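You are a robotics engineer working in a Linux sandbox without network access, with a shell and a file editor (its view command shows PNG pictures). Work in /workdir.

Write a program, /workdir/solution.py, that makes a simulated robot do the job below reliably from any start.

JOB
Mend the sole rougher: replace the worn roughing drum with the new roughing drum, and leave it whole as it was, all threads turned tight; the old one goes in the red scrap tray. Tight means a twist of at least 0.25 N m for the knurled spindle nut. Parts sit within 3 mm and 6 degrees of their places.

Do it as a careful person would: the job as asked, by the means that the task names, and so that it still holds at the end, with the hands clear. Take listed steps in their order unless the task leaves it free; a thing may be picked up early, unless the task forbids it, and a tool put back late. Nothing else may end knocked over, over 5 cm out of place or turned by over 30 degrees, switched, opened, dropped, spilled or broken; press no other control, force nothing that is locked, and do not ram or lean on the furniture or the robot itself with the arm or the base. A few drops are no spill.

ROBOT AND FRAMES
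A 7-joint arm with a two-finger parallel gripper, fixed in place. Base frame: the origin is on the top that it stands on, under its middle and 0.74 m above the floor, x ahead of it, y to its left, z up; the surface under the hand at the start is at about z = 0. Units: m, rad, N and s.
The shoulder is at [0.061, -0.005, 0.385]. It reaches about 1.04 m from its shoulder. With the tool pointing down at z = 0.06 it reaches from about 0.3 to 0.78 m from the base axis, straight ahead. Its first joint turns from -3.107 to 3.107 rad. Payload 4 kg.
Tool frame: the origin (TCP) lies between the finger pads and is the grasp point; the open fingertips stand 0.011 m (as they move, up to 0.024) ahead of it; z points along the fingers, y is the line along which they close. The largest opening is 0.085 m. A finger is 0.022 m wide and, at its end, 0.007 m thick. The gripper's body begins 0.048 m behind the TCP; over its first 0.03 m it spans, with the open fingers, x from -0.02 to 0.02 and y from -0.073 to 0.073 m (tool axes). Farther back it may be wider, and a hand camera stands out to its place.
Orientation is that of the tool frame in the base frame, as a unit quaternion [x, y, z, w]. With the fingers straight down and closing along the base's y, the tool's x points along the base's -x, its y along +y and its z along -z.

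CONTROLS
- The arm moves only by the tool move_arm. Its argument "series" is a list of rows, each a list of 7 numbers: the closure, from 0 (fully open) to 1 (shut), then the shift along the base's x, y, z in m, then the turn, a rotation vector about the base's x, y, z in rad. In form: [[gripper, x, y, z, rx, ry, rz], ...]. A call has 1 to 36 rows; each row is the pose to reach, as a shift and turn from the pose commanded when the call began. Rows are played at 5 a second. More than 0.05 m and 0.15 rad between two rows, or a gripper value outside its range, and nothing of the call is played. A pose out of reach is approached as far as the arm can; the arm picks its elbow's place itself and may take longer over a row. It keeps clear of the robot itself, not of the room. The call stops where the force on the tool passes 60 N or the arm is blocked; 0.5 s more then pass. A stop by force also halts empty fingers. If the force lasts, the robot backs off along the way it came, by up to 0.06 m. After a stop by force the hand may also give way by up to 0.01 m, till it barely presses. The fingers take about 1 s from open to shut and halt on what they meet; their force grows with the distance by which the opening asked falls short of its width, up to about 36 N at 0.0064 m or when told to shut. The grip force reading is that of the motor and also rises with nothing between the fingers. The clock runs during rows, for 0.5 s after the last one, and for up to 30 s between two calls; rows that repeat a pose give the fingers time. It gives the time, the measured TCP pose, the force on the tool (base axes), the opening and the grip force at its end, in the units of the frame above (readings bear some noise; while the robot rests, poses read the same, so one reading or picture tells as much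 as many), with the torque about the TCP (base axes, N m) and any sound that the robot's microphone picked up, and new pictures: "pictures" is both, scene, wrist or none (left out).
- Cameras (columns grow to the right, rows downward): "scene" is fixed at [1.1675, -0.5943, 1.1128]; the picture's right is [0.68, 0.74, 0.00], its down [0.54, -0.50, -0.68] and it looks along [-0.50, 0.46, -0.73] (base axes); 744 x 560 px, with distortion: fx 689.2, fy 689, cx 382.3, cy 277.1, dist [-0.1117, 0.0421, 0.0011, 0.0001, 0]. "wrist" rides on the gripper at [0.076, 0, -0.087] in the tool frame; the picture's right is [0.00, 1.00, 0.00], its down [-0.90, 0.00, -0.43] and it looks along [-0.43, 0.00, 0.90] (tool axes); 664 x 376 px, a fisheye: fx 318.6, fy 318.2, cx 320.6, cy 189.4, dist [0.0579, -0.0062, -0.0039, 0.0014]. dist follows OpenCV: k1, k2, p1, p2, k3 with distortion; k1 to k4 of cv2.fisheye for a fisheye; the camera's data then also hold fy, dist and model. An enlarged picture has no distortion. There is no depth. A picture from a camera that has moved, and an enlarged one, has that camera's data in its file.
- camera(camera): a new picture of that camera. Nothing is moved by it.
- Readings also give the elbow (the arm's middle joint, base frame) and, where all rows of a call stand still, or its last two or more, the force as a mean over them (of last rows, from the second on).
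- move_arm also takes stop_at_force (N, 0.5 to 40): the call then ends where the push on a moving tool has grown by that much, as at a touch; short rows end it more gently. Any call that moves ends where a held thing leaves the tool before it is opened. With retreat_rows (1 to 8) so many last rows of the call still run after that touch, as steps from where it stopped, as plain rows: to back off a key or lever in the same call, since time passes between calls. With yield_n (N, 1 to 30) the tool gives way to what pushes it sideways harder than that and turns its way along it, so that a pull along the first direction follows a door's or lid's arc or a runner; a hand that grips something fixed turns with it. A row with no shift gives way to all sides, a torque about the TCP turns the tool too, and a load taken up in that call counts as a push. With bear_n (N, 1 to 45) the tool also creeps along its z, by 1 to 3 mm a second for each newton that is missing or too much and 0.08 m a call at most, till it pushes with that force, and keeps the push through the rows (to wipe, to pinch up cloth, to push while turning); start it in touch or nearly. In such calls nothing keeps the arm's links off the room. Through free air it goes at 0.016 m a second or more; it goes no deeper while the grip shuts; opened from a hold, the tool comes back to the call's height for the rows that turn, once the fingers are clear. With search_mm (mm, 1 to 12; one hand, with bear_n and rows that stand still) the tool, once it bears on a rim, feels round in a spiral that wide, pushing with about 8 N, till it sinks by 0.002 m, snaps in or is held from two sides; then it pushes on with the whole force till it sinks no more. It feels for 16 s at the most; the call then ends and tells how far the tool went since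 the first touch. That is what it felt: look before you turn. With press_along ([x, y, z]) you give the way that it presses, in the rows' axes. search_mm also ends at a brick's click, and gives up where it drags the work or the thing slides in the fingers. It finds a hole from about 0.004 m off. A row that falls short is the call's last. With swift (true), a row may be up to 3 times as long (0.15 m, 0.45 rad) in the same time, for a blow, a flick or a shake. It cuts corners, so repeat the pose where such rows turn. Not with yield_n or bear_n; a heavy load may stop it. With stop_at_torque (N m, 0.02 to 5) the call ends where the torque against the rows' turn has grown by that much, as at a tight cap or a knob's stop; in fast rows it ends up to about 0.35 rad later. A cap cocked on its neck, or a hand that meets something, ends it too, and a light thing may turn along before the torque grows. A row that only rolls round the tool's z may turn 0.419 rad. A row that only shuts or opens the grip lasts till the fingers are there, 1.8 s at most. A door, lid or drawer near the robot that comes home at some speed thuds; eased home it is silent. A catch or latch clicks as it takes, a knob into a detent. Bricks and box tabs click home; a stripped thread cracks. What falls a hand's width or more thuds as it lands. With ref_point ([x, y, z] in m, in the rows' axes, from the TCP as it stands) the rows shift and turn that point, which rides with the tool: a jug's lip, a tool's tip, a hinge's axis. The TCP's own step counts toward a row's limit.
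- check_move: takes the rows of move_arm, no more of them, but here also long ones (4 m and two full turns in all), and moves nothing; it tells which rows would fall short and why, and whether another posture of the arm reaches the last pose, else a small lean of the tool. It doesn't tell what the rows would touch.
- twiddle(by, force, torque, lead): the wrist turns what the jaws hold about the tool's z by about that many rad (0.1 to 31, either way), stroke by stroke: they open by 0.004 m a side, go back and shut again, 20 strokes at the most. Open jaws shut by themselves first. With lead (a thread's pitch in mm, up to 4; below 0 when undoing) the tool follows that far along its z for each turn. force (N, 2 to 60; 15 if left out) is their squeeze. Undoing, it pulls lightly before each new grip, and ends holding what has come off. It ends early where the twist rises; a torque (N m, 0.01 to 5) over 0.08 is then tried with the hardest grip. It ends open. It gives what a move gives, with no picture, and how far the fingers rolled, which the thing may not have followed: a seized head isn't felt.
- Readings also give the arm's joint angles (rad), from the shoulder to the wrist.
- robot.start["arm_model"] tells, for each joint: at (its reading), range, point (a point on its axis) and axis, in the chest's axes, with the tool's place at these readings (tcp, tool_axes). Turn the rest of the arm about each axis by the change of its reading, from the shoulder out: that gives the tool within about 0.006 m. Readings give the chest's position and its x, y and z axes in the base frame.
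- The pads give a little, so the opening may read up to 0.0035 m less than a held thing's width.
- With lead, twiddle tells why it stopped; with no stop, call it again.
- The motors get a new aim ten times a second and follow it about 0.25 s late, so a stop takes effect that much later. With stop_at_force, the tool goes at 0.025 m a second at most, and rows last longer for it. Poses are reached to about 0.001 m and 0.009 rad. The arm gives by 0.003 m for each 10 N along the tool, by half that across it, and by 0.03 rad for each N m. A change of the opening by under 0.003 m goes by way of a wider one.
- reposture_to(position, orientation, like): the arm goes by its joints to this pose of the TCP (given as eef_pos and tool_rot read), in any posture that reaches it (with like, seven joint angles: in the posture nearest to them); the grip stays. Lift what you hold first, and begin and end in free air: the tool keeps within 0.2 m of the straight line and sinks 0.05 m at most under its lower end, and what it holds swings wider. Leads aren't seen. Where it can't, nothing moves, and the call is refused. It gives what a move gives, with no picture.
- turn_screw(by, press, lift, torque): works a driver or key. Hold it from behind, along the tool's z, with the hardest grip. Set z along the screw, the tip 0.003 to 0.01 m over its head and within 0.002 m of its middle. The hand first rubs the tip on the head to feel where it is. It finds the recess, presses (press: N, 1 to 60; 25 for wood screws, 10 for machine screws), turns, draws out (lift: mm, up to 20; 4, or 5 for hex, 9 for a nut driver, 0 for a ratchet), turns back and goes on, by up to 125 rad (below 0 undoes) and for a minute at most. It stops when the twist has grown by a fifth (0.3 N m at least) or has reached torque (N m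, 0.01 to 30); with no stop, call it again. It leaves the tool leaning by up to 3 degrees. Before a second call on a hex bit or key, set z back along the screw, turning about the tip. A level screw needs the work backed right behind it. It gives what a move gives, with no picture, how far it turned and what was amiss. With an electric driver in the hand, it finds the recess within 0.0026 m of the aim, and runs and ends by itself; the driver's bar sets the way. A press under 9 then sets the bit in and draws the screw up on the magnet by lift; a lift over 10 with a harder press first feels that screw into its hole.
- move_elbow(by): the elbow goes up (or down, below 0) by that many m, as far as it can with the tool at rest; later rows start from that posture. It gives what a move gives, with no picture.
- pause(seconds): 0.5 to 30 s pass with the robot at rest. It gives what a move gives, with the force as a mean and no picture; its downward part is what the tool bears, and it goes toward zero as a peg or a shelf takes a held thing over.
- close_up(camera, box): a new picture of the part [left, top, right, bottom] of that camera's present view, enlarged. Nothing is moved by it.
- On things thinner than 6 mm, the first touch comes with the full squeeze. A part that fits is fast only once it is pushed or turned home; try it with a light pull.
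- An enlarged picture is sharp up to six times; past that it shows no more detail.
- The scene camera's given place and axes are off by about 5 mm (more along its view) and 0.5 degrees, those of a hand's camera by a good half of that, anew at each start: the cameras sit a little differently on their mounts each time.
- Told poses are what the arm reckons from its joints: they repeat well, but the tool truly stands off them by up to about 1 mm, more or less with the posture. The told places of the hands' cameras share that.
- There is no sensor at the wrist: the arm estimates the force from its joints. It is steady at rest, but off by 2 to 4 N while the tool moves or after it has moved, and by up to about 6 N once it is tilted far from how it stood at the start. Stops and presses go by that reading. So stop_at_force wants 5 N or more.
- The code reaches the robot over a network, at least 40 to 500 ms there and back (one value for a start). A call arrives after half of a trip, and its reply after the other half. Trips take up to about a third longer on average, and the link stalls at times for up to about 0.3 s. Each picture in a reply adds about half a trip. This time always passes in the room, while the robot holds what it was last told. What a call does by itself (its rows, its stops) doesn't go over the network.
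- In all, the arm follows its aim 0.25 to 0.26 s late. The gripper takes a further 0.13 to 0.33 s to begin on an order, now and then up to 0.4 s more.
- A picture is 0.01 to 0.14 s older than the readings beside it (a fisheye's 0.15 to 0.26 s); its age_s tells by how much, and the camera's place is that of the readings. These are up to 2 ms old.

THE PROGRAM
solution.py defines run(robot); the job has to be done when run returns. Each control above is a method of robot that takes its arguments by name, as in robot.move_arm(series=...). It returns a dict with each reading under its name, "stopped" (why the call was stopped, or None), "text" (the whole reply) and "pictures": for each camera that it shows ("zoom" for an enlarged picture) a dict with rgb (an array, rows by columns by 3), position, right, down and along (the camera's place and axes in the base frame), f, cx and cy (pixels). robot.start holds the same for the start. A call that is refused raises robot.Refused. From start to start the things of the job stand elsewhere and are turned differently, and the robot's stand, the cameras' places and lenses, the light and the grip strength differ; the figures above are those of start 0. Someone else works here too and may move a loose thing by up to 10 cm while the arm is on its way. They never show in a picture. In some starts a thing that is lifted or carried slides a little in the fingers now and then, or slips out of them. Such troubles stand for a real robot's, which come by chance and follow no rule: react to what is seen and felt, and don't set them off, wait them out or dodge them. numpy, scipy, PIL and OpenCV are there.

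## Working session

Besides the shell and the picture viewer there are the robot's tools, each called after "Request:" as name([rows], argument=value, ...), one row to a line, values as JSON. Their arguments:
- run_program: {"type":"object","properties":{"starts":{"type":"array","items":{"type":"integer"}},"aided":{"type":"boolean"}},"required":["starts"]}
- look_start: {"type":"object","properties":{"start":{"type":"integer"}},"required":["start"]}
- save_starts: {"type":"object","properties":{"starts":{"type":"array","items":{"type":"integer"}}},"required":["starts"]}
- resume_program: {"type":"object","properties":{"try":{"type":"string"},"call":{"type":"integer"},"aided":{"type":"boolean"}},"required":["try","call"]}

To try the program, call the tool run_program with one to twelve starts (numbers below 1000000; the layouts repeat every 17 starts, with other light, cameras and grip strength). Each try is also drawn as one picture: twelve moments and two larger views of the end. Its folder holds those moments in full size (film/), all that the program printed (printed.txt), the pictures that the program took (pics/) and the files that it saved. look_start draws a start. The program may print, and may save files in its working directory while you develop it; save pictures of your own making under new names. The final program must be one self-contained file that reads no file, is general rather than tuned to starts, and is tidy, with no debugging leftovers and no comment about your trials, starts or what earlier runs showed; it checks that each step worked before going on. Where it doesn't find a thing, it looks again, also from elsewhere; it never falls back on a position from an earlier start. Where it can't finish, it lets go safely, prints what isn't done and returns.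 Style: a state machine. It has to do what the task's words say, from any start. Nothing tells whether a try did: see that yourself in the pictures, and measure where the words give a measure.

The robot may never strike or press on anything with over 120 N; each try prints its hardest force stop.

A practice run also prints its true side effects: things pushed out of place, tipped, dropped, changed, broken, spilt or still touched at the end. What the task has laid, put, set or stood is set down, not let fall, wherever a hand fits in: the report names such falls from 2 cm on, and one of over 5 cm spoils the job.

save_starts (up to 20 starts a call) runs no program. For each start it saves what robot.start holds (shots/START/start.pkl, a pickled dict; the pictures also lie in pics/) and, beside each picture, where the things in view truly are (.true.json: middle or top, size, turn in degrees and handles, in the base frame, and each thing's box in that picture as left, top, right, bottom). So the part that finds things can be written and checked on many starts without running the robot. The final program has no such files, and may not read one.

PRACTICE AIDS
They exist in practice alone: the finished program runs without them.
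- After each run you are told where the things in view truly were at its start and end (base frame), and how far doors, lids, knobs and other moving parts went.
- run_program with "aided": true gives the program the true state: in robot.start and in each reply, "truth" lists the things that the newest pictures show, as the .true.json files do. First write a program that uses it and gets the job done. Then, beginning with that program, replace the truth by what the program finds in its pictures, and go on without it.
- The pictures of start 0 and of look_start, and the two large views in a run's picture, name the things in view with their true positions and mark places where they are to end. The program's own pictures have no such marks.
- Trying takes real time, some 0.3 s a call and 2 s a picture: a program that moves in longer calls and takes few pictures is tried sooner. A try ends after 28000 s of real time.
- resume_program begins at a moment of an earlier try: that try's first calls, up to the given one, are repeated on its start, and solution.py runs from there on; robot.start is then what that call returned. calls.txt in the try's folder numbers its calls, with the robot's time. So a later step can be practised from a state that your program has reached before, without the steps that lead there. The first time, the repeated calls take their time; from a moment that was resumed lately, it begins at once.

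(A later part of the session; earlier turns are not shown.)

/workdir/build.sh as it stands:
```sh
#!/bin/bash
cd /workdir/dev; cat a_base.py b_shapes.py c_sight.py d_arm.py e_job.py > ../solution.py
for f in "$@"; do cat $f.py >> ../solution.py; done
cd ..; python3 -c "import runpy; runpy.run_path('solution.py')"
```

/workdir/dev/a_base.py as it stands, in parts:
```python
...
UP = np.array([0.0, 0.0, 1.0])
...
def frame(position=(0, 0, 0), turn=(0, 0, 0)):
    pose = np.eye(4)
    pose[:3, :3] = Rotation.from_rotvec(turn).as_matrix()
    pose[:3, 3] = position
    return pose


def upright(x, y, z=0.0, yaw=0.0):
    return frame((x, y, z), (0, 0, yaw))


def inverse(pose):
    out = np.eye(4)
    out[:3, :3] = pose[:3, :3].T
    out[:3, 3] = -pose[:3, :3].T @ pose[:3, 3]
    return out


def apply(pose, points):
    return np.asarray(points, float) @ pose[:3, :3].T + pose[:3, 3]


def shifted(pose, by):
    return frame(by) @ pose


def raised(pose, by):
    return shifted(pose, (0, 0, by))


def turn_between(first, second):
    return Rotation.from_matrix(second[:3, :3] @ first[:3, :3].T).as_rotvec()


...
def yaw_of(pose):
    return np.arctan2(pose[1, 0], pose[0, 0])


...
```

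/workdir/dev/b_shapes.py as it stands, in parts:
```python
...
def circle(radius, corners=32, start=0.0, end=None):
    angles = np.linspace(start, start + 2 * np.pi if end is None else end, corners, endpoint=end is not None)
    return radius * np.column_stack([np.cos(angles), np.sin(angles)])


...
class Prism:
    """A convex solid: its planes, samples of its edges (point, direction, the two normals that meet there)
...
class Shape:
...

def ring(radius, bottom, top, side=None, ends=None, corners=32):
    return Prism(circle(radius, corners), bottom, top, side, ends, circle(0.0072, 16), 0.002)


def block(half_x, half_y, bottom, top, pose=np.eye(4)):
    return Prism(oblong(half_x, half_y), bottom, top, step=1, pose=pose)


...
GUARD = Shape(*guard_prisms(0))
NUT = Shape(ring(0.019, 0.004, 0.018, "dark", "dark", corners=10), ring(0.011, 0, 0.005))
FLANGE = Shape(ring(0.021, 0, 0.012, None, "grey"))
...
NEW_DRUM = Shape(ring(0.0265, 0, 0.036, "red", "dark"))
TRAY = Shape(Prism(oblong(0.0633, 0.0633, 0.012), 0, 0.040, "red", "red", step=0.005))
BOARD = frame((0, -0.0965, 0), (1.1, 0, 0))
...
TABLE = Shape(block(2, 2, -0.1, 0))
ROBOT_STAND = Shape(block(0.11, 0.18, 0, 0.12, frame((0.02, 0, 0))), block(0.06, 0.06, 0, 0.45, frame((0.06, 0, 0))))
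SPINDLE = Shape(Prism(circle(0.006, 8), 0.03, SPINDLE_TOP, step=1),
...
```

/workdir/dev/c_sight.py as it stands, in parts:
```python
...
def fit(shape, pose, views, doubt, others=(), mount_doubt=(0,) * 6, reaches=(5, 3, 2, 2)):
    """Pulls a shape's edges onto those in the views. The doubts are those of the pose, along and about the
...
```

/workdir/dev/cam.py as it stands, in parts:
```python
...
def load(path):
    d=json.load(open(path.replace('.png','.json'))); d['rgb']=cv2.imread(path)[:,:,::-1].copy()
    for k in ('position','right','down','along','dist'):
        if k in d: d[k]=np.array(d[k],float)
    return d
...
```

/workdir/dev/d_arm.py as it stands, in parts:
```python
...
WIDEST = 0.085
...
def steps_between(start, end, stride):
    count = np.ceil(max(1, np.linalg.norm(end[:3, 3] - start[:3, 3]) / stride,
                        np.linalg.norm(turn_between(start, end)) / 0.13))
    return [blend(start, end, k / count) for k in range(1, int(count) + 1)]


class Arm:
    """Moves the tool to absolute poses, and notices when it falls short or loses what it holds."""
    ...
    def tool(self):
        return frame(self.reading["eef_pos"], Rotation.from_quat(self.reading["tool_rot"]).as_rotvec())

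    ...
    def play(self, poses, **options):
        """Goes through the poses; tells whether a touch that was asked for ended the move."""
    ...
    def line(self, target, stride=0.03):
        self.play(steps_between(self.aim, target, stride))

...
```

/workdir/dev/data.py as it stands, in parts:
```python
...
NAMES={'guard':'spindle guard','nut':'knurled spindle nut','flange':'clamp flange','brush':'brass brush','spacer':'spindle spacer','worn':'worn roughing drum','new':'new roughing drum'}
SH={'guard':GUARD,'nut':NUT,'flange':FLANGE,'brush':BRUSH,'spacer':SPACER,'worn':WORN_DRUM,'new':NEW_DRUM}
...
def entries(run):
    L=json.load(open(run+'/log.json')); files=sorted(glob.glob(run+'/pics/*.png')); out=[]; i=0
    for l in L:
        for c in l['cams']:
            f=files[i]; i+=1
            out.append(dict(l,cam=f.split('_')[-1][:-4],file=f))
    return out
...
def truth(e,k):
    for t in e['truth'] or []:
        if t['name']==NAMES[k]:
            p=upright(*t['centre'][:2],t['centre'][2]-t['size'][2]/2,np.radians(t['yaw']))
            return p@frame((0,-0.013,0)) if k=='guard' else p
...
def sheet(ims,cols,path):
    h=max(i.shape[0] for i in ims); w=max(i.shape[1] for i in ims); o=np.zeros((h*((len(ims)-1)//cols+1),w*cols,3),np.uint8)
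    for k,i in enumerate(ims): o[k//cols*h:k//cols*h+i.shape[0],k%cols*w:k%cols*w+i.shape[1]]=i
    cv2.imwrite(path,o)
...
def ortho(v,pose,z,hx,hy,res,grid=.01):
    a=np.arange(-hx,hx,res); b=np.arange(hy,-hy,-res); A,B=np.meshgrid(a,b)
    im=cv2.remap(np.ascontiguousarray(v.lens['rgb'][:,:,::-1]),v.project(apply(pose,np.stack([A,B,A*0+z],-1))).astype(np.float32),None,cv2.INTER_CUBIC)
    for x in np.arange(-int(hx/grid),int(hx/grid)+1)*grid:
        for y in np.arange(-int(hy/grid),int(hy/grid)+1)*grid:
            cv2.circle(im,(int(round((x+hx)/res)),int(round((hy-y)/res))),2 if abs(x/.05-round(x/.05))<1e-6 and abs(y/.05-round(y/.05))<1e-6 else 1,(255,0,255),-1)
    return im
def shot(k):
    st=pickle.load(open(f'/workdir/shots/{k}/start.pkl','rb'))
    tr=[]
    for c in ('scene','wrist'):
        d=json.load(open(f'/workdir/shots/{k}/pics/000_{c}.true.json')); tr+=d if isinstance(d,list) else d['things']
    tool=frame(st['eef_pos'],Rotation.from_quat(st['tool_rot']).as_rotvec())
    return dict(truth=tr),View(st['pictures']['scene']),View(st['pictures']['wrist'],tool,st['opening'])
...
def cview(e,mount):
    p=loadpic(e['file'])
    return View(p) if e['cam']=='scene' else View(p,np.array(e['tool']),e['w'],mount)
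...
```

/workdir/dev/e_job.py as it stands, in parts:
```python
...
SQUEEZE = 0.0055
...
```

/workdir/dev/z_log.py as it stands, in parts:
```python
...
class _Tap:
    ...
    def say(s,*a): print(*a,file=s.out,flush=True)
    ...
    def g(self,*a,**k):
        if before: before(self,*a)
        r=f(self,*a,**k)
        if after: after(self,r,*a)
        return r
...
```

View /tmp/o.png

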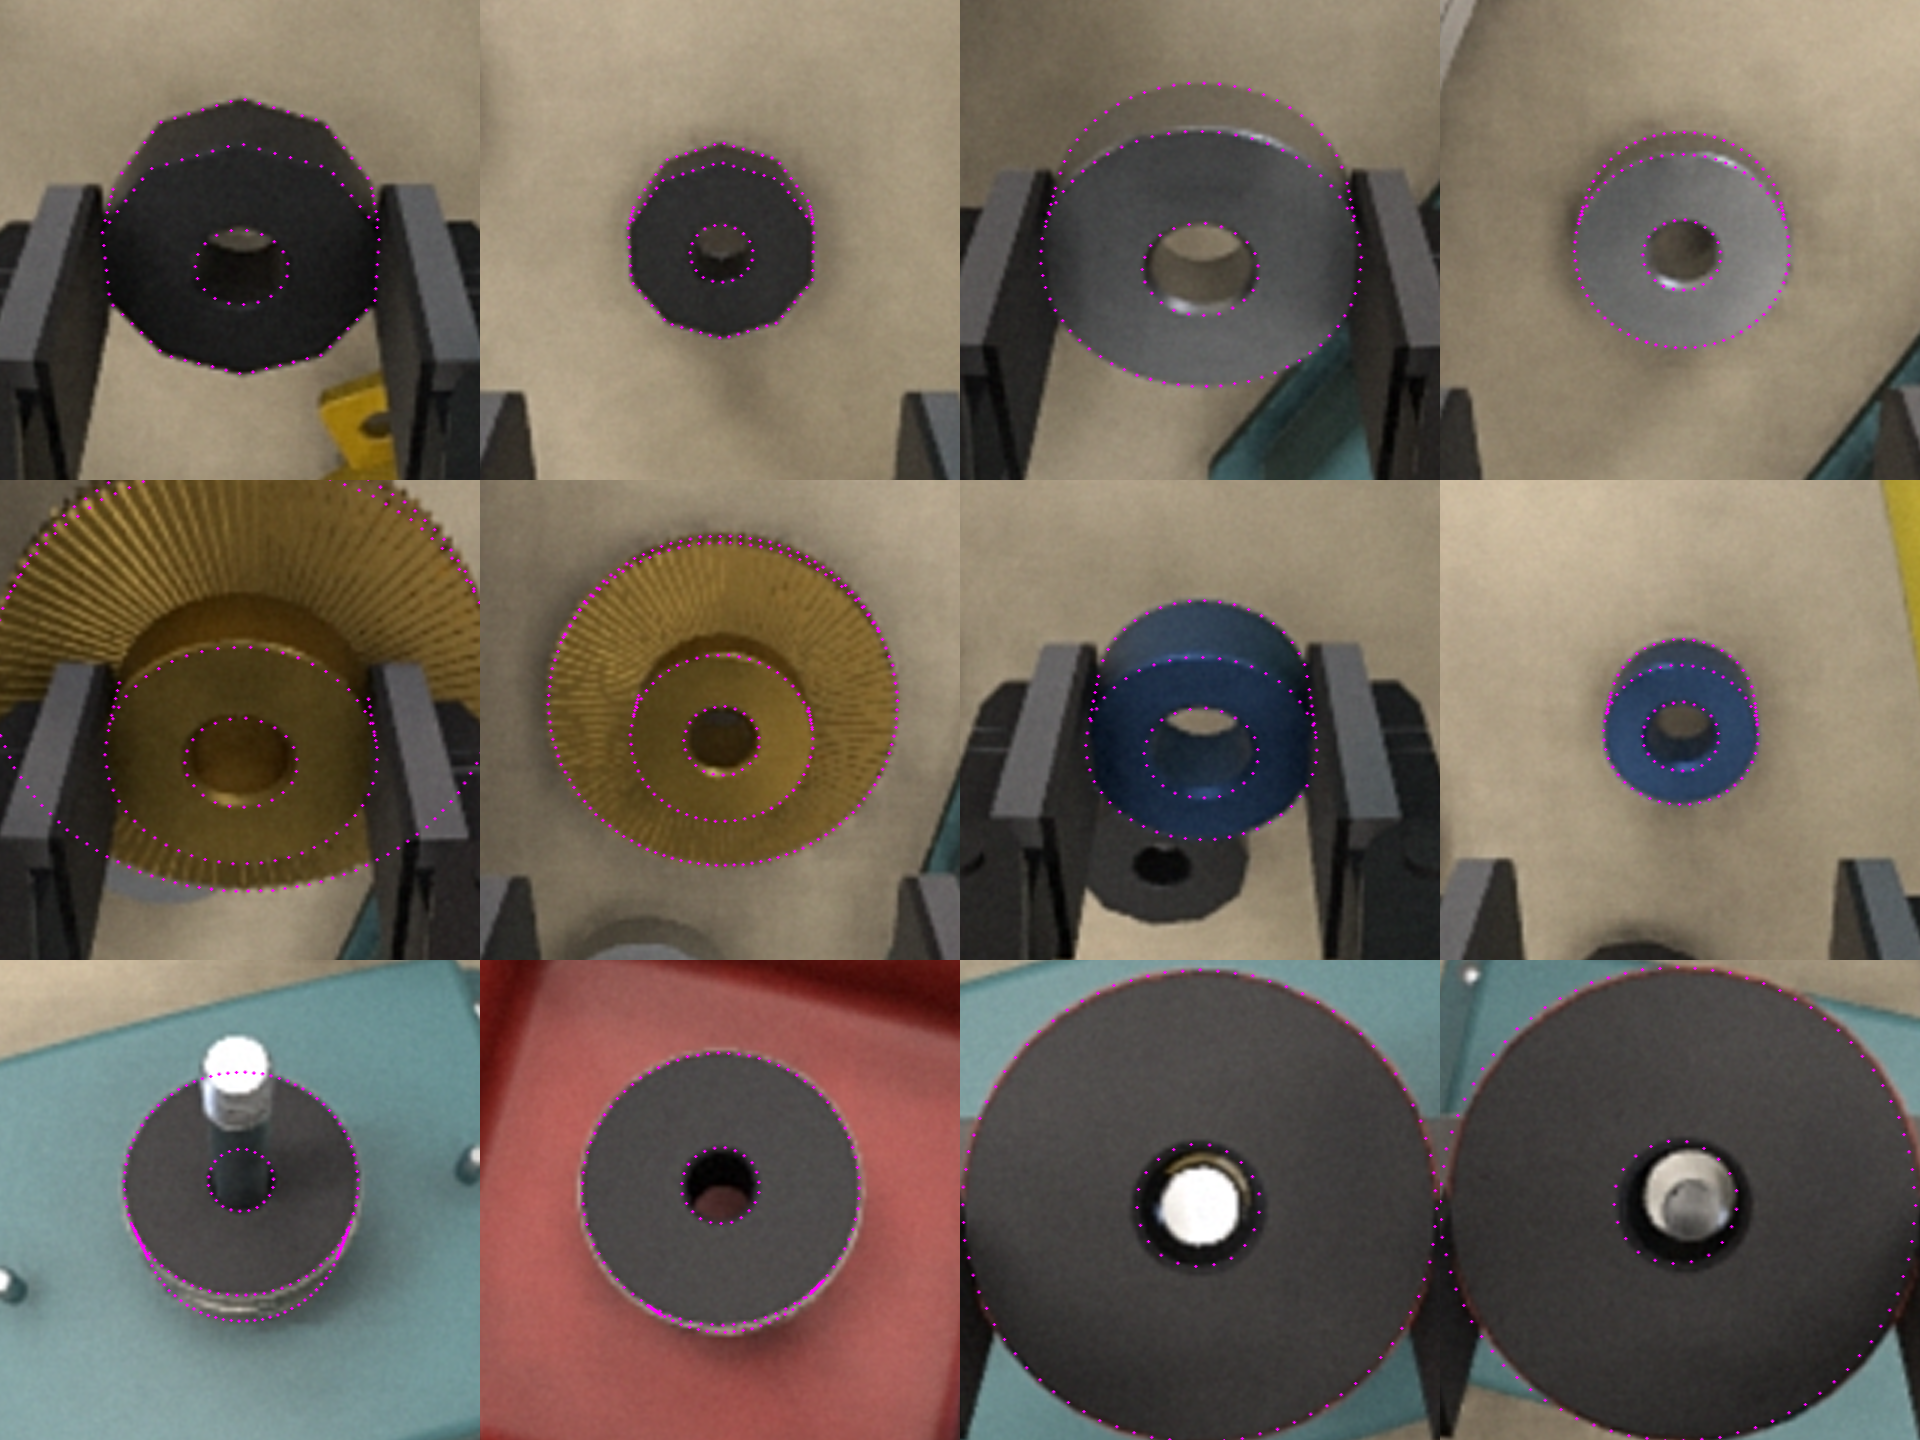

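```bash
cd /workdir; grep -n "" runs/013_start0/calls.txt | sed -n '200,210p' | cut -c1-150; cat > dev/z_ins.py <<'E'

def run(robot):
    tap=_Tap(robot); a=Arm(tap); a.width=.052-SQUEEZE
    base=a.tool; base[:3,3]=(.4718+.0006,.0021+.001,.18)
    def trial(name,off,f):
        t=shifted(base,(*np.array(off)*1e-3,0)); a.line(t); end=raised(t,.066-.18); tap.say('TRIAL',name,off); zs=[]
        try: f(end,zs)
        except Setback as e: zs.append(str(e)[:60])
        print(name,off,zs,a.reading['opening'])
        a.aim=a.tool; a.line(raised(a.aim,.18-a.aim[2,3]),.015)
    def note(zs): zs.append(((a.tool[:3,3]-base[:3,3]*(1,1,0)-(0,0,.0286))*1e3).round(1).tolist())
    def plain(force,relief):
        def f(end,zs):
            for k in range(4):
                hit=a.play(steps_between(a.aim,end,.005),stop_at_force=force); note(zs)
                if not hit or a.tool[2,3]<.074: break
                if relief: end[:2,3]=a.tool[:2,3]
        return f
    def yielding(end,zs):
        for k in range(3):
            hit=a.play(steps_between(a.aim,end,.005),stop_at_force=15,yield_n=4); note(zs); zs.append(round(float(np.linalg.norm(turn_between(base,a.tool))),3))
            if not hit or a.tool[2,3]<.074: break
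    def searching(end,zs):
        for k in range(3):
            hit=a.play(steps_between(a.aim,end,.005),stop_at_force=10); note(zs)
            if not hit or a.tool[2,3]<.074: break
            a.reading=tap.move_arm(series=[[1-a.width/WIDEST,0,0,0,0,0,0]]*3,bear_n=12,search_mm=5,press_along=[0,0,-1]); a.aim=a.tool; zs.append('S'); note(zs); end[:2,3]=a.tool[:2,3]
            if a.tool[2,3]<.074: break
    for off in ((0,0),(-2,0),(0,-2),(2,2),(-3,2.5)):
        trial('plain10r',off,plain(10,True)); trial('plain20',off,plain(20,False)); trial('yield',off,yielding); trial('search',off,searching)
E
./build.sh z_log z_ins
```

```text
200:200 592.0 s move_arm
201:201 593.0 s move_arm
202:202 600.8 s move_arm
203:203 602.5 s move_arm
204:204 605.3 s move_arm
205:205 606.3 s move_arm
206:206 609.1 s move_arm
207:207 610.0 s move_arm
208:208 614.4 s move_arm
209:209 615.4 s move_arm
210:210 620.0 s move_arm
```

Request:
resume_program(try="013_start0", call=177, aided=true)

```text
start 0: the program ran to its end; ended at 841 s after 109 calls; force stops 0; side effects: none; picture: runs/015_start0/film.png
truly, at the start (base frame, m): new roughing drum middle [0.633, -0.118, 0.018], turned -74.0 degrees; brass brush middle [0.47, -0.005, 0.104], turned 0.0 degrees; clamp flange middle [0.47, -0.005, 0.122], turned 0.0 degrees; spindle guard middle [0.47, 0.008, 0.107], turned 0.0 degrees; knurled spindle nut middle [0.47, -0.005, 0.137], turned 0.0 degrees; worn roughing drum middle [0.47, -0.005, 0.06], turned 0.0 degrees; red scrap tray top [0.721, 0.052, 0.004], turned 14.0 degrees
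truly, at the end (base frame, m): new roughing drum middle [0.47, -0.006, 0.06], turned -89.0 degrees; spindle spacer middle [0.633, -0.206, 0.007], turned -15.0 degrees; brass brush middle [0.553, 0.125, 0.012], turned 13.0 degrees; clamp flange middle [0.472, 0.126, 0.006], turned 30.0 degrees; spindle guard middle [0.4, -0.152, 0.073], turned 0.0 degrees; knurled spindle nut middle [0.564, -0.176, 0.009], turned -78.0 degrees; worn roughing drum middle [0.723, 0.05, 0.022], turned 46.0 degrees; red scrap tray top [0.721, 0.053, 0.004], turned 14.0 degrees; leaflet middle [0.485, 0.279, 0.133], turned 3.0 degrees; red scrap tray middle [0.721, 0.053, 0.02], turned 14.0 degrees
plain10r (0, 0) [[0.0, -0.4, 125.8], [-0.2, -0.1, 42.1]] 0.0528
plain20 (0, 0) [[0.0, 0.0, 42.0]] 0.0528
yield (0, 0) [[0.4, 0.1, 42.0], 0.031] 0.0528
search (0, 0) [[-0.4, 0.0, 42.1]] 0.0528
plain10r (-2, 0) [[-0.4, -0.1, 42.3]] 0.0528
plain20 (-2, 0) [[-3.4, 0.3, 139.9], [-3.4, 0.6, 139.8], [-3.3, 0.8, 139.8], [-3.2, 1.0, 139.6]] 0.0528
yield (-2, 0) [[-2.5, -0.8, 139.7], 0.0, [-2.5, -0.6, 139.7], 0.003, [-2.5, -0.6, 139.7], 0.004] 0.0528
search (-2, 0) [[-2.8, 0.8, 139.8], 'S', [0.2, 0.3, 59.7], [0.0, 0.2, 41.9]] 0.0528
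plain10r (0, -2) [[-0.1, -1.2, 138.6], [-0.1, -0.6, 125.1], [-0.1, -0.6, 125.1], [-0.3, -0.5, 124.9]] 0.0528
plain20 (0, -2) [[0.9, -2.8, 139.9], [1.0, -2.5, 139.6], [1.0, -2.6, 139.6], [0.3, -3.1, 138.8]] 0.0528
yield (0, -2) [[0.1, -0.6, 121.8], 0.006, [0.1, -0.5, 121.4], 0.008, [0.3, -0.1, 116.8], 0.018] 0.0528
search (0, -2) [[-0.1, -2.0, 137.0], 'S', [0.0, 1.1, 56.6], [0.1, 0.9, 53.0], 'S', [0.7, 1.6, 40.6]] 0.0528
plain10r (2, 2) [[1.7, 1.7, 73.2], [1.8, 2.0, 73.2], [1.9, 2.1, 73.2], [2.3, 2.3, 73.3]] 0.0464
plain20 (2, 2) [[2.4, 2.1, 73.2], [2.3, 2.5, 73.1], [1.7, 2.7, 72.9], [2.0, 2.8, 72.7]] 0.0464
yield (2, 2) [[1.5, 1.2, 74.2], 0.051, [1.9, 1.3, 74.1], 0.049, [1.9, 1.3, 73.8], 0.04] 0.0464
search (2, 2) [[2.4, 1.8, 73.5], 'S', [-3.6, 5.6, 69.9], [-2.6, 5.8, 70.2], 'S', [-3.4, 5.7, 69.8], [-3.3, 5.7, 70.1], 'S', [-1.6, 5.8, 69.8]] 0.0475
plain10r (-3, 2.5) [[-0.3, 2.2, 72.9], [0.7, 2.6, 72.9], [0.8, 3.0, 72.8], [0.4, 2.8, 72.7]] 0.0464
plain20 (-3, 2.5) [[-3.0, 2.0, 72.8], [-2.2, 2.0, 72.7], [-2.0, 2.2, 72.6], [-0.5, 2.2, 72.6]] 0.0469
yield (-3, 2.5) [[-2.8, 1.0, 72.2], 0.049, [-2.6, 1.4, 72.0], 0.054, [-2.7, 1.9, 71.9], 0.055] 0.0464
search (-3, 2.5) [[-2.0, 1.7, 73.1], 'S', [-2.5, 0.5, 72.1], [-2.4, 1.2, 72.5], 'S', [1.1, 4.0, 72.0], [0.6, 4.4, 72.4], 'S', [-4.3, 1.5, 72.5]] 0.0469
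```

```bash
cd /workdir; cut -c1-250 runs/015_start0/trace.txt | sed 's/q=\[[^]]*\]//; s/; the commanded pose now lies.*//' | sed -n '1,75p'
```

```text
  1 move_arm[1] t=542.8 p=[0.4725, 0.0032, 0.1801] F=[-2.8, -0.9, 0.5] w=0.0528 g=30.9  
TRIAL plain10r (0, 0)
  2 move_arm[20] t=545.0 p=[0.4724, 0.0027, 0.1544] F=[-2.0, 0.0, 0.9] w=0.0528 g=31.3  ["stopped in row 8: the force on the tool changed by as much as was asked
  3 move_arm[18] t=549.3 p=[0.4722, 0.003, 0.0707] F=[-1.2, -0.7, 1.2] w=0.0528 g=31.0  ["stopped in row 18: the force on the tool changed by as much as was asked
  4 move_arm[8] t=551.4 p=[0.4721, 0.0023, 0.1803] F=[-3.8, -0.8, -2.2] w=0.0528 g=31.4  
  5 move_arm[1] t=552.2 p=[0.4725, 0.0023, 0.1798] F=[-3.6, -0.7, -1.2] w=0.0528 g=31.7  
TRIAL plain20 (0, 0)
  6 move_arm[20] t=556.8 p=[0.4727, 0.0027, 0.0805] F=[-2.8, -1.6, -0.6] w=0.0528 g=30.6  
  7 move_arm[3] t=557.9 p=[0.4724, 0.0031, 0.0706] F=[-4.0, -1.4, 13.6] w=0.0528 g=31.1  
  8 move_arm[8] t=560.1 p=[0.4728, 0.0024, 0.1758] F=[-2.0, -1.1, -2.2] w=0.0528 g=31.6  
  9 move_arm[1] t=560.8 p=[0.4728, 0.0026, 0.175] F=[-2.0, -0.3, -1.8] w=0.0528 g=31.0  
TRIAL yield (0, 0)
  10 move_arm[20] t=565.4 p=[0.4724, 0.0027, 0.0761] F=[-2.4, 1.7, 0.3] w=0.0528 g=31.3  
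  11 move_arm[3] t=566.6 p=[0.4728, 0.0032, 0.0706] F=[-1.4, -1.0, 1.7] w=0.0528 g=31.0  ["stopped in row 3: the force on the tool changed by as much as was asked
  12 move_arm[8] t=568.8 p=[0.4722, 0.0035, 0.1803] F=[-2.9, 0.7, -1.2] w=0.0528 g=31.2  
  13 move_arm[1] t=569.5 p=[0.4726, 0.0031, 0.1804] F=[-2.2, 0.4, -1.3] w=0.0528 g=30.9  
TRIAL search (0, 0)
  14 move_arm[20] t=574.1 p=[0.4727, 0.003, 0.0807] F=[-2.6, -0.5, 1.0] w=0.0528 g=31.4  
  15 move_arm[3] t=575.7 p=[0.472, 0.0031, 0.0707] F=[-1.5, -0.3, 2.6] w=0.0528 g=30.9  ["stopped in row 3: the force on the tool changed by as much as was asked
  16 move_arm[8] t=577.9 p=[0.4723, 0.003, 0.1801] F=[-1.7, -0.2, -1.3] w=0.0528 g=31.4  
  17 move_arm[1] t=578.6 p=[0.4709, 0.0027, 0.1797] F=[-2.8, -0.5, -2.0] w=0.0528 g=31.4  
TRIAL plain10r (-2, 0)
  18 move_arm[20] t=583.2 p=[0.4719, 0.0033, 0.0821] F=[0.5, -1.4, 1.3] w=0.0528 g=30.9  
  19 move_arm[3] t=584.7 p=[0.472, 0.003, 0.0709] F=[-1.1, -1.2, 1.1] w=0.0528 g=31.3  ["stopped in row 3: the force on the tool changed by as much as was asked
  20 move_arm[8] t=587.0 p=[0.4703, 0.0031, 0.1797] F=[-1.9, -0.5, -1.5] w=0.0528 g=30.7  
  21 move_arm[1] t=587.8 p=[0.4687, 0.0032, 0.1801] F=[-3.0, 1.0, -1.8] w=0.0528 g=30.6  
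TRIAL plain20 (-2, 0)
  22 move_arm[20] t=589.4 p=[0.469, 0.0034, 0.1685] F=[-3.1, -0.5, 1.4] w=0.0528 g=31.1  ["stopped in row 6: the force on the tool changed by as much as was asked
  23 move_arm[20] t=590.7 p=[0.469, 0.0037, 0.1684] F=[-2.2, -0.2, 0.5] w=0.0528 g=30.7  ["stopped in row 3: the force on the tool changed by as much as was asked
  24 move_arm[20] t=591.9 p=[0.4691, 0.0039, 0.1684] F=[-2.5, -2.3, 1.2] w=0.0528 g=30.9  ["stopped in row 3: the force on the tool changed by as much as was asked
  25 move_arm[20] t=593.2 p=[0.4692, 0.0041, 0.1682] F=[-5.5, 0.1, 1.4] w=0.0528 g=31.5  ["stopped in row 3: the force on the tool changed by as much as was asked
  26 move_arm[1] t=594.2 p=[0.469, 0.003, 0.1796] F=[-3.6, -0.3, -1.5] w=0.0528 g=31.1  
  27 move_arm[1] t=595.0 p=[0.4701, 0.002, 0.1799] F=[-3.6, 0.2, -1.2] w=0.0528 g=31.1  
TRIAL yield (-2, 0)
  28 move_arm[20] t=596.5 p=[0.4699, 0.0023, 0.1683] F=[-1.2, 1.2, 0.4] w=0.0528 g=31.1  ["stopped in row 5: the force on the tool changed by as much as was asked
  29 move_arm[20] t=597.5 p=[0.4699, 0.0025, 0.1683] F=[-1.3, -1.8, 1.4] w=0.0528 g=31.5  ["stopped in row 3: the force on the tool changed by as much as was asked
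  30 move_arm[20] t=598.5 p=[0.4699, 0.0025, 0.1683] F=[-0.1, -0.6, -1.6] w=0.0528 g=31.3  ["stopped in row 3: the force on the tool changed by as much as was asked
  31 move_arm[1] t=599.3 p=[0.4698, 0.003, 0.1802] F=[-2.3, 1.3, -2.1] w=0.0528 g=31.2  
  32 move_arm[1] t=600.1 p=[0.4697, 0.003, 0.1799] F=[-1.8, 1.7, -0.8] w=0.0528 g=30.6  
TRIAL search (-2, 0)
  33 move_arm[20] t=601.6 p=[0.4696, 0.0039, 0.1684] F=[-1.4, 0.8, 0.4] w=0.0528 g=31.2  ["stopped in row 5: the force on the tool changed by as much as was asked
  34 move_arm[3] t=612.0 p=[0.4726, 0.0034, 0.0883] F=[-2.0, 0.5, -0.1] w=0.0528 g=31.5  ['the tool went since the first touch: [0.0026, -0.0002, -0.0799]']
  35 move_arm[5] t=613.8 p=[0.4724, 0.0033, 0.0705] F=[-2.1, -0.2, 0.7] w=0.0528 g=31.6  ["stopped in row 5: the force on the tool changed by as much as was asked
  36 move_arm[8] t=616.0 p=[0.4722, 0.0034, 0.1805] F=[-1.2, -0.3, -3.2] w=0.0528 g=31.2  
  37 move_arm[1] t=616.7 p=[0.4725, 0.0016, 0.18] F=[-3.7, -0.4, -2.7] w=0.0528 g=30.8  
TRIAL plain10r (0, -2)
  38 move_arm[20] t=618.3 p=[0.4723, 0.0019, 0.1672] F=[-3.8, -0.6, 1.0] w=0.0528 g=31.0  ["stopped in row 5: the force on the tool changed by as much as was asked
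  39 move_arm[20] t=619.9 p=[0.4723, 0.0025, 0.1537] F=[-3.0, -2.8, 0.5] w=0.0528 g=31.1  ["stopped in row 5: the force on the tool changed by as much as was asked
  40 move_arm[18] t=621.0 p=[0.4723, 0.0025, 0.1537] F=[-3.1, 1.2, -1.4] w=0.0528 g=31.1  ["stopped in row 3: the force on the tool changed by as much as was asked
  41 move_arm[18] t=622.1 p=[0.4721, 0.0026, 0.1535] F=[-1.8, -0.2, -0.5] w=0.0528 g=30.9  ["stopped in row 3: the force on the tool changed by as much as was asked
  42 move_arm[2] t=623.1 p=[0.4728, 0.0016, 0.1798] F=[-3.9, -1.5, -1.3] w=0.0528 g=31.2  
  43 move_arm[1] t=624.0 p=[0.4728, -0.0001, 0.1798] F=[-1.9, -0.6, -1.5] w=0.0528 g=31.5  
TRIAL plain20 (0, -2)
  44 move_arm[20] t=625.7 p=[0.4733, 0.0003, 0.1685] F=[-2.5, -1.7, 1.7] w=0.0528 g=31.0  ["stopped in row 6: the force on the tool changed by as much as was asked
  45 move_arm[20] t=626.9 p=[0.4734, 0.0006, 0.1682] F=[-4.0, -0.8, -1.1] w=0.0528 g=31.2  ["stopped in row 3: the force on the tool changed by as much as was asked
  46 move_arm[20] t=628.2 p=[0.4734, 0.0005, 0.1682] F=[-2.5, -0.7, 2.2] w=0.0528 g=31.1  ["stopped in row 3: the force on the tool changed by as much as was asked
  47 move_arm[20] t=629.4 p=[0.4727, -0.0, 0.1674] F=[-3.1, -0.2, -0.3] w=0.0528 g=31.4  ["stopped in row 4: the force on the tool changed by as much as was asked
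  48 move_arm[1] t=630.2 p=[0.4722, -0.0003, 0.1803] F=[-3.1, -1.6, -3.2] w=0.0528 g=31.1  
  49 move_arm[1] t=631.0 p=[0.4724, 0.0011, 0.1802] F=[-2.1, -1.6, -0.2] w=0.0528 g=31.5  
TRIAL yield (0, -2)
  50 move_arm[20] t=633.1 p=[0.4725, 0.0025, 0.1504] F=[-0.8, 0.2, -3.8] w=0.0528 g=30.8  ["stopped in row 9: the force on the tool changed by as much as was asked
  51 move_arm[17] t=634.2 p=[0.4725, 0.0026, 0.15] F=[-1.5, -1.2, 0.1] w=0.0528 g=31.1  ["stopped in row 3: the force on the tool changed by as much as was asked
  52 move_arm[17] t=635.3 p=[0.4727, 0.003, 0.1454] F=[-1.2, -0.5, -10.7] w=0.0528 g=31.1  ["stopped in row 3: the force on the tool changed by as much as was asked
  53 move_arm[3] t=636.5 p=[0.4724, 0.0024, 0.184] F=[-1.8, -1.7, -0.9] w=0.0528 g=31.1  
  54 move_arm[1] t=637.2 p=[0.4729, 0.0008, 0.1841] F=[-2.4, -0.5, 1.0] w=0.0528 g=31.5  
TRIAL search (0, -2)
  55 move_arm[20] t=639.1 p=[0.4723, 0.0011, 0.1656] F=[-2.4, 0.0, -1.1] w=0.0528 g=31.3  ["stopped in row 6: the force on the tool changed by as much as was asked
  56 move_arm[3] t=654.5 p=[0.4724, 0.0042, 0.0852] F=[-2.0, -0.1, -0.7] w=0.0528 g=30.9  ['the tool went since the first touch: [-0.0002, 0.0018, -0.067]']
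  57 move_arm[4] t=655.6 p=[0.4725, 0.004, 0.0816] F=[-3.7, 0.1, -0.5] w=0.0528 g=30.5  ["stopped in row 3: the force on the tool changed by as much as was asked
  58 move_arm[3] t=659.2 p=[0.4731, 0.0047, 0.0692] F=[-3.7, -1.2, 1.4] w=0.0528 g=31.4  ['the tool went since the first touch: [0.0002, 0.0007, -0.0123]', 'stopped in row 3: it sank and bears again, or is h
  59 move_arm[8] t=662.0 p=[0.4727, 0.0046, 0.1807] F=[-3.3, -0.7, -0.3] w=0.0464 g=0.0  ['stopped in row 8: the held thing left the tool; the commanded pose is now the measured one']
  60 move_arm[1] t=662.7 p=[0.4743, 0.0047, 0.1798] F=[-1.8, -0.8, -1.0] w=0.0464 g=0.0  
TRIAL plain10r (2, 2)
  61 move_arm[20] t=666.9 p=[0.4741, 0.0048, 0.1018] F=[-3.4, 0.7, 1.0] w=0.0464 g=0.7  ["stopped in row 18: the force on the tool changed by as much as was asked
  62 move_arm[8] t=668.0 p=[0.4742, 0.0051, 0.1018] F=[-3.7, -0.1, 2.8] w=0.0464 g=0.8  ["stopped in row 3: the force on the tool changed by as much as was asked
```

```bash
cd /workdir; python3 - <<'E'
import re,glob,numpy as np
for r in sorted(glob.glob('runs/009_*')+glob.glob('runs/010_*')):
    q=np.array([eval(m) for m in re.findall(r' q=(\[[^\]]*\])',open(r+'/printed.txt').read())])[3:]
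    t=open(r+'/printed.txt').read()
    print(r,len(q),'j3',q[:,2].min(),q[:,2].max(),'j5',q[:,4].min(),q[:,4].max(),'j6',q[:,5].min(),'j7',q[:,6].min(),q[:,6].max(),[l[6:50] for l in re.findall(r'EVENT.*',t)])
E
grep -h 'move_elbow' -B1 runs/014_*/trace.txt | cut -c1-150 | sed 's/F=.*q=/q=/'
```

```text
runs/009_start0 153 j3 -1.052 1.04 j5 -0.937 0.976 j6 -0.529 j7 -2.967 2.976 ['slid nut [0.0002 0.0005 0.0045]', 'slid spacer [-0.0003 -0.0003  0.0082]']
runs/009_start3 83 j3 -1.546 0.534 j5 -0.398 0.986 j6 -0.696 j7 -1.365 2.958 ["HALT Halt('reach')"]
runs/009_start8 160 j3 -1.22 1.623 j5 -0.424 2.71 j6 -1.457 j7 -2.838 2.922 ['slid nut [ 0.0001 -0.0005  0.003 ]', 'moved brush [-0.003  0.001  0.   ]', 'moved brush [-0.051  0.033  0.   ]']
runs/010_start1 160 j3 -1.264 1.15 j5 -1.025 2.414 j6 -1.482 j7 -2.932 2.981 ['slid nut [0.0001 0.0001 0.0062]']
runs/010_start11 87 j3 -1.031 0.716 j5 -0.56 0.972 j6 -0.38 j7 -1.403 3.019 ['slid guard [0.0003 0.001  0.0046]', 'slid nut [-0.0002 -0.0001  0.002 ]', 'slid brush [0.0008 0.0006 0.0032]', "HALT Halt('reach')"]
runs/010_start12 158 j3 -1.311 1.876 j5 -0.38 2.878 j6 -1.545 j7 -2.829 2.937 []
runs/010_start15 166 j3 -1.08 1.072 j5 -0.963 1.016 j6 -0.717 j7 -2.829 2.974 ['slid guard [-0.0005 -0.0021  0.0004]', 'slid nut [-0.0003  0.0002  0.0037]', 'moved new [0.032 0.058 0.   ]', 'moved new [0.015 0.026 0.   ]']
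runs/010_start2 87 j3 -1.206 2.082 j5 -0.534 2.236 j6 -2.053 j7 -3.063 2.913 ['slid nut [-0.0005 -0.0005  0.0026]', "HALT Halt('reach')"]
runs/010_start4 138 j3 -1.056 0.585 j5 -0.417 0.974 j6 -0.431 j7 -1.361 2.955 ['slid nut [-0.     -0.0007  0.002 ]', "HALT Halt('nut tilted')"]
runs/010_start5 158 j3 -1.403 0.524 j5 -3.081 0.656 j6 -1.614 j7 -2.566 3.058 []
runs/010_start9 13 j3 -0.016 0.574 j5 -0.182 0.003 j6 0.506 j7 -1.532 1.578 ["HALT Lost('stopped in row 9: the held thing "]
  45 move_arm[2 wrist] t=92.5 p=[0.4708, -0.0045, 0.235] q=[-0.6, 0.63, -0.87, 1.86, 0.59, 0.93, 1.01] 
  46 move_elbow[0] t=94.9 p=[0.4708, -0.0045, 0.2352] q=[-0.08, 0.46, -0.09, 1.88, 0.06, 0.8, 1.52] ['out of reach,
--
  48 move_arm[2 wrist] t=111.5 p=[0.3704, -0.0055, 0.2351] q=[-0.39, 0.31, -0.46, 2.18, 0.22, 0.69, 1.34] 
  49 move_elbow[0] t=112.9 p=[0.3704, -0.0055, 0.2351] q=[-0.39, 0.31, -0.46, 2.18, 0.22, 0.69, 1.34] ['out of reach
--
  47 move_arm[2 wrist] t=104.2 p=[0.3192, 0.1453, 0.2352] q=[0.14, 0.28, -0.44, 2.22, 0.19, 0.67, 1.37] 
  48 move_elbow[0] t=105.3 p=[0.3192, 0.1453, 0.2352] q=[0.14, 0.28, -0.44, 2.22, 0.19, 0.67, 1.37] ['out of reach,
--
  45 move_arm[2 wrist] t=95.6 p=[0.4693, -0.1547, 0.2348] q=[-0.79, 0.6, -0.65, 1.78, 0.44, 0.92, 1.17] 
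  46 move_elbow[0] t=97.2 p=[0.4692, -0.1547, 0.2349] q=[-0.58, 0.53, -0.32, 1.78, 0.21, 0.86, 1.38] ['out of reac
--
  47 move_arm[2 wrist] t=96.5 p=[0.5294, 0.0053, 0.2352] q=[-0.26, 0.61, -0.42, 1.67, 0.3, 0.92, 1.31] 
  48 move_elbow[0] t=97.7 p=[0.5297, 0.0056, 0.2351] q=[-0.15, 0.58, -0.24, 1.68, 0.17, 0.9, 1.42] ['out of reach,
--
  47 move_arm[2 wrist] t=105.3 p=[0.0045, -0.5297, 0.2353] q=[-1.88, 0.72, -0.36, 1.43, 0.27, 1.04, 1.36] 
  48 move_elbow[0] t=106.9 p=[0.0046, -0.5297, 0.2352] q=[-1.78, 0.7, -0.19, 1.44, 0.14, 1.02, 1.46] ['out of reach,
--
  45 move_arm[2 wrist] t=101.1 p=[0.3689, -0.0563, 0.2347] q=[-0.77, 0.38, -0.75, 2.16, 0.39, 0.73, 1.15] 
  46 move_elbow[0] t=102.5 p=[0.3689, -0.0562, 0.2347] q=[-0.68, 0.35, -0.62, 2.17, 0.32, 0.71, 1.23] ['out of reach,
--
  45 move_arm[2 wrist] t=103.2 p=[0.3703, -0.0551, 0.2354] q=[-0.63, 0.34, -0.56, 2.16, 0.28, 0.71, 1.27] 
  46 move_elbow[0] t=105.0 p=[0.3704, -0.0551, 0.2355] q=[-0.36, 0.29, -0.22, 2.17, 0.1, 0.68, 1.46] ['out of reach,
```

```bash
cd /workdir; cat > /tmp/e.py <<'E'
exec(open('/workdir/dev/data.py').read())
ims=[]
for k in range(17):
    e,sv,wv=shot(k); g=truth(e,'guard'); m=upright(*g[:2,3],0,yaw_of(g))
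    im=ortho(sv,m,0,.8,.6,.004,.1)
    b=apply(inverse(m),(0,0,0)); cv2.circle(im,(int((b[0]+.8)/.004),int((.6-b[1])/.004)),6,(0,255,255),2)
    cv2.putText(im,str(k),(5,20),0,.7,(0,0,255),2); ims.append(im)
sheet(ims,5,'/tmp/o.png')
E
python3 /tmp/e.py
```

```text
(no output)
```

View /tmp/o.png

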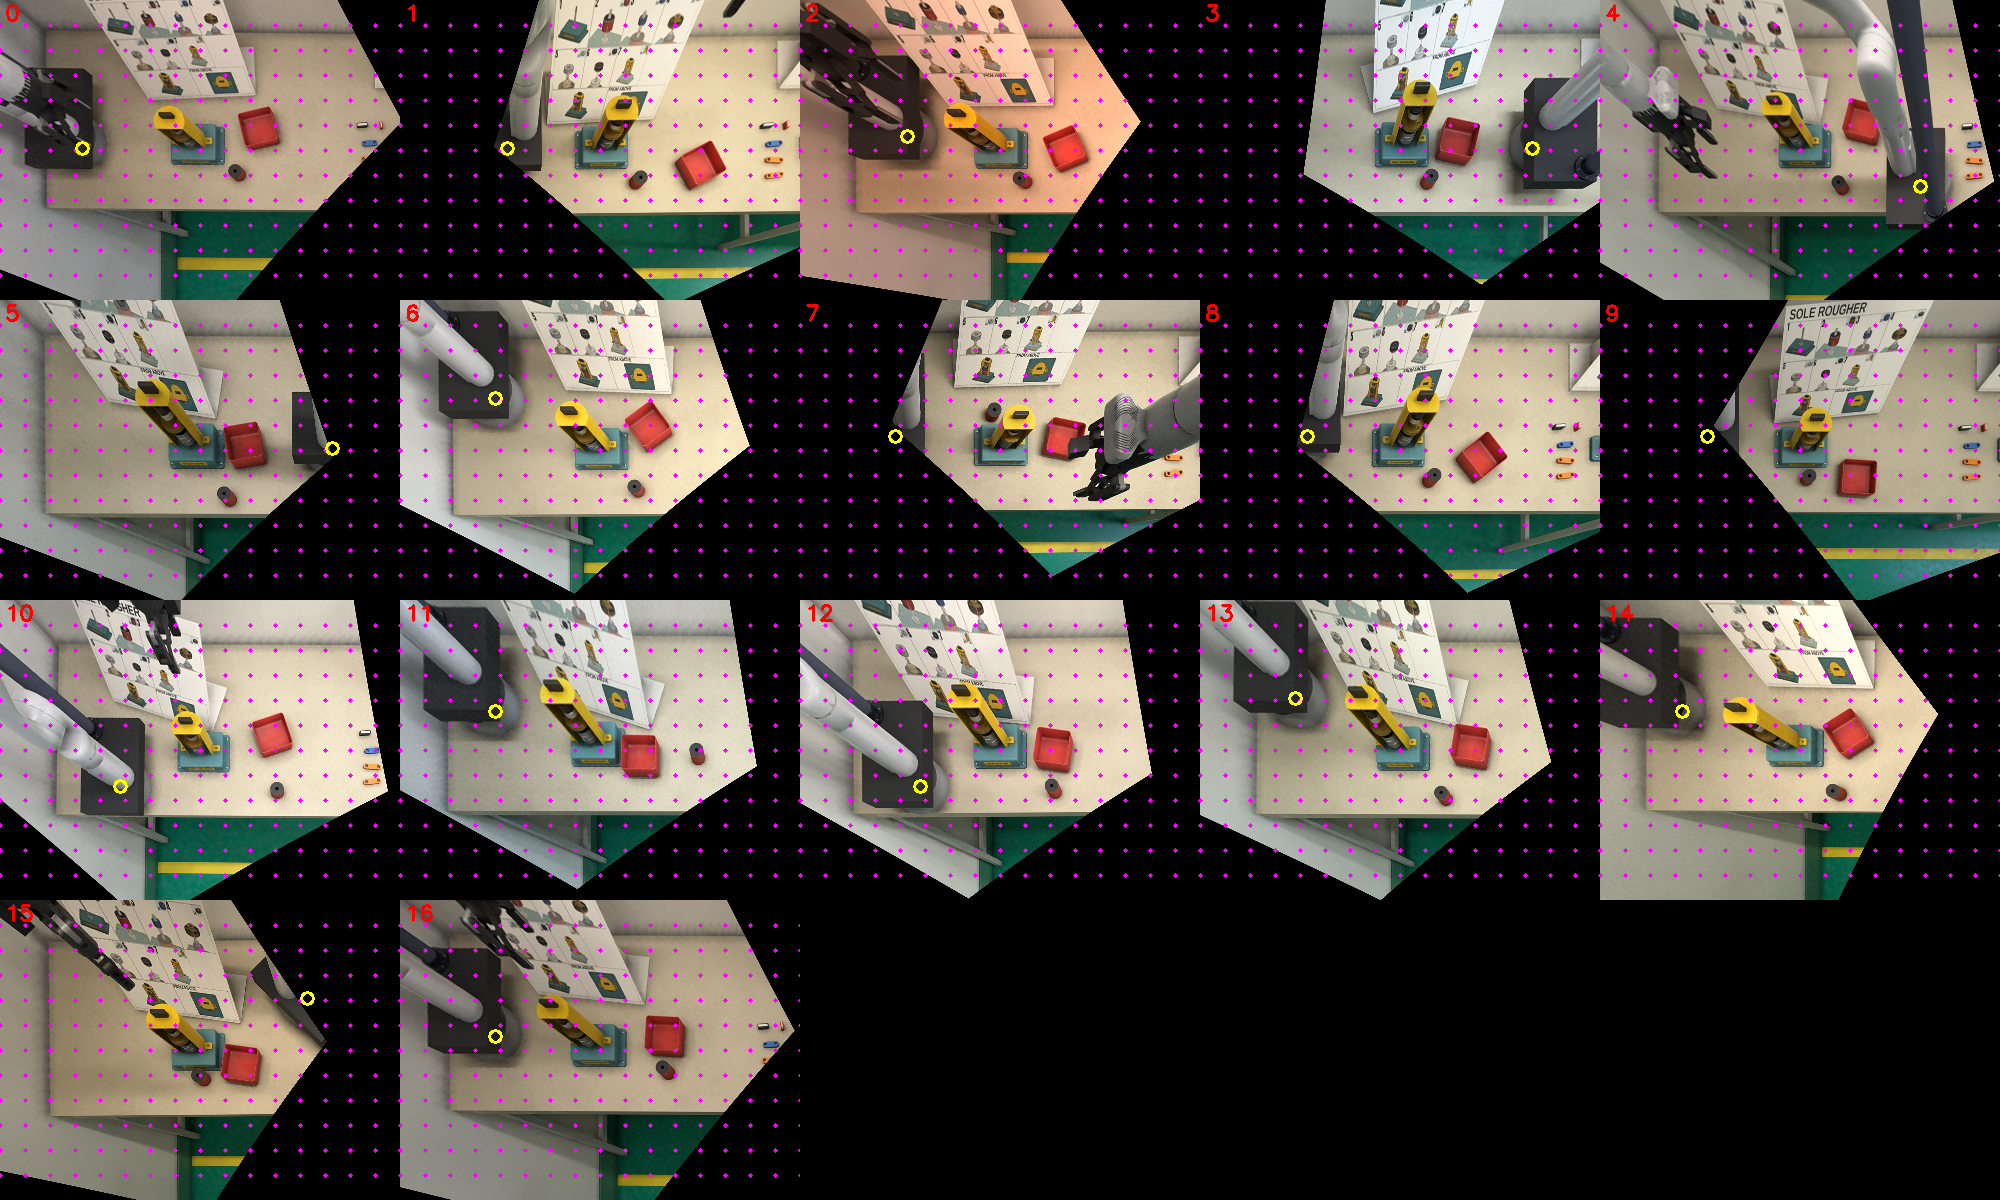

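```bash
cd /workdir; python3 - <<'E'
p='dev/b_shapes.py'; s=open(p).read()
old=s[s.index('NUT = Shape'):s.index('TRAY = Shape')]
new='''NUT = Shape(ring(0.019, 0.004, 0.0172, "dark", "dark", 0.0063, 10), ring(0.011, 0, 0.005, bore=0.0063))
FLANGE = Shape(ring(0.0208, 0, 0.0116, None, "grey"))
BRUSH = Shape(ring(0.0363, 0.002, 0.0105, None, "yellow"), ring(0.0179, 0.0105, 0.023), ring(0.0179, 0, 0.002))
SPACER = Shape(ring(0.0149, 0, 0.014, "blue", "blue"))
WORN_DRUM = Shape(ring(0.0264, 0, 0.0357, None, "dark"))
NEW_DRUM = Shape(ring(0.0265, 0, 0.036, "red", "dark"))
'''
s=s.replace(old,new)
s=s.replace('''def ring(radius, bottom, top, side=None, ends=None, corners=32):
    return Prism(circle(radius, corners), bottom, top, side, ends, circle(0.0072, 16), 0.002)''','''def ring(radius, bottom, top, side=None, ends=None, bore=0.0074, corners=32):
    return Prism(circle(radius, corners), bottom, top, side, ends, circle(bore, 16), 0.002)''')
s=s.replace('''ROBOT_STAND = ''','''WALLS = Shape(block(2, 0.5, -1, 2, frame((0, 0.94, 0))), block(0.5, 2, -1, 2, frame((-1.09, 0, 0))))
ROBOT_STAND = ''')
open(p,'w').write(s)
E
cat > /tmp/c.py <<'E'
exec(open('/workdir/dev/data.py').read())
rich=pickle.load(open('/tmp/rich.pkl','rb'))
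for k in range(17):
    e,sv,wv=shot(k); g=truth(e,'guard'); m=upright(*g[:2,3],0,yaw_of(g)); print(apply(inverse(m),wv.pose[:3,3]),end=' ')
print()
es=entries('runs/013_start0'); m,mount=rich['runs/014_start0']
for i,k in ((10,'guard'),(27,'nut'),(30,'flange'),(33,'brush'),(36,'spacer'),(39,'worn'),(40,'worn'),(44,'new'),(45,'new'),(46,'new'),(47,'new')):
    v=cview(es[i],mount); p=truth(es[i],k); tool=np.array(es[i]['tool'])
    if k=='nut': p=p@upright(0,0,0,np.pi/10)
    out=[]
    for d,t in ((.04,0),(.1,0),(.1,-.15),(.1,.15)):
        c=apply(p,SH[k].middle); q=frame(c)@frame(turn=t*tool[:3,1])@frame(-c)@p
        s=fit(SH[k],q,[v],(.004,.004,.006,d,d,.1)); r=tool[:3,:3].T@np.cross(UP,s.pose[:3,2])
        out.append('%.2f %s %s'%(s.rating,np.round((apply(s.pose,SH[k].middle)-c)*1e3,1),np.round(np.degrees(r[:2]),1)))
    print(i,k,[t['tilt'] for t in es[i]['truth'] if t['name']==NAMES[k]],' | '.join(out))
E
python3 /tmp/c.py
```

```text
[-0.12 -0.16  0.49] [0.03 0.03 0.47] [ 0.01 -0.12  0.46] [0.06 0.03 0.46] [ 0.04 -0.33  0.43] [0.07 0.06 0.41] [0.03 0.22 0.43] [-0.04 -0.24  0.46] [0.01 0.07 0.47] [0.04 0.29 0.44] [0.   0.01 0.48] [-0.18 -0.18  0.5 ] [0.1  0.07 0.41] [-0.08  0.01  0.51] [-0.02  0.03  0.5 ] [ 0.15 -0.02  0.47] [ 0.07 -0.01  0.42] 
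10 guard [0] 0.83 [0.  0.  0.2] [-0.1 -0.1] | 0.83 [0.  0.  0.2] [-0.1 -0.1] | 0.32 [1.3 1.1 1.4] [ 1.2 -7.4] | 0.30 [-0.3 -0.8  0.3] [-1.2  7.2]
27 nut [1] 0.73 [-0.3  0.8 -0.7] [0.4 0.2] | 0.73 [-0.2  0.8 -0.7] [0.5 0.3] | 0.68 [-0.4  0.9 -1.1] [-0.9 -1.2] | 0.73 [-0.2  0.8 -0.6] [0.4 0.6]
30 flange [0] 0.84 [1.5 0.7 1.2] [0.1 1.5] | 0.84 [1.5 0.7 1.2] [0.1 1.6] | 0.84 [1.5 0.7 1.2] [0.1 1.5] | 0.84 [1.5 0.8 1.2] [0.2 1.7]
33 brush [0] 0.56 [1.7 1.2 1.6] [0.2 1.8] | 0.57 [1.7 1.2 1.7] [0.3 1.9] | 0.55 [1.4 1.1 0.8] [-0.3  0.3] | 0.31 [ 0.8  0.6 -0.1] [5.3 9.2]
36 spacer [1] 0.77 [0.3 0.4 0.1] [-0.6  0.9] | 0.77 [0.3 0.4 0.2] [-1.   1.1] | 0.78 [ 0.2  0.4 -0. ] [-0.1  0.9] | 0.77 [0.3 0.4 0.1] [-1.   1.2]
39 worn [7] 0.69 [ 0.2  1.3 -0.4] [ 0.  -0.4] | 0.67 [ 0.5  1.6 -0.4] [ 1.9 -0.7] | 0.24 [-1.1 -0.5 -0.4] [-0.5 -7.8] | 0.81 [ 0.6  0.8 -1.5] [0.3 5.4]
40 worn [7] 0.62 [0.  1.3 0.1] [-0.3 -0.2] | 0.63 [0.  1.5 0.1] [ 0.6 -0.9] | 0.28 [-1.5  0.2 -0.8] [-1.1 -7.9] | 0.79 [ 0.5 -0.1  0.7] [0.2 8.9]
44 new [0] 0.95 [ 0.9  0.4 -0.2] [-0.  -0.1] | 0.95 [ 0.9  0.4 -0.2] [-0.  -0.1] | 0.30 [-1.1 -0.1 -0.3] [-0.8 -8.1] | 0.95 [ 0.8  0.2 -0.3] [-0.1  0.5]
45 new [1] 0.94 [-0.   0.8  0.5] [-0.   0.6] | 0.94 [-0.   0.7  0.5] [-0.   0.9] | 0.58 [ 0.4  2.2 -2. ] [ -1.8 -13.8] | 0.94 [-0.1  0.6  0.5] [-0.1  1.6]
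46 new [2] 0.95 [ 1.5 -0.1  0.1] [0.3 1. ] | 0.95 [ 1.4 -0.   0.1] [0.5 1.4] | 0.28 [ 0.  -1.   1.9] [ 0.4 -8.7] | 0.94 [1.4 0.1 0.2] [0.5 2. ]
47 new [2] 0.96 [ 1.6 -0.   0.4] [0.3 1.1] | 0.75 [ 2.3 -0.4  0.4] [-2.4 -1.8] | 0.34 [ 0.  -0.6  1. ] [ 1.2 -7.8] | 0.51 [1.5 0.8 0.1] [-2.   6.9]
```

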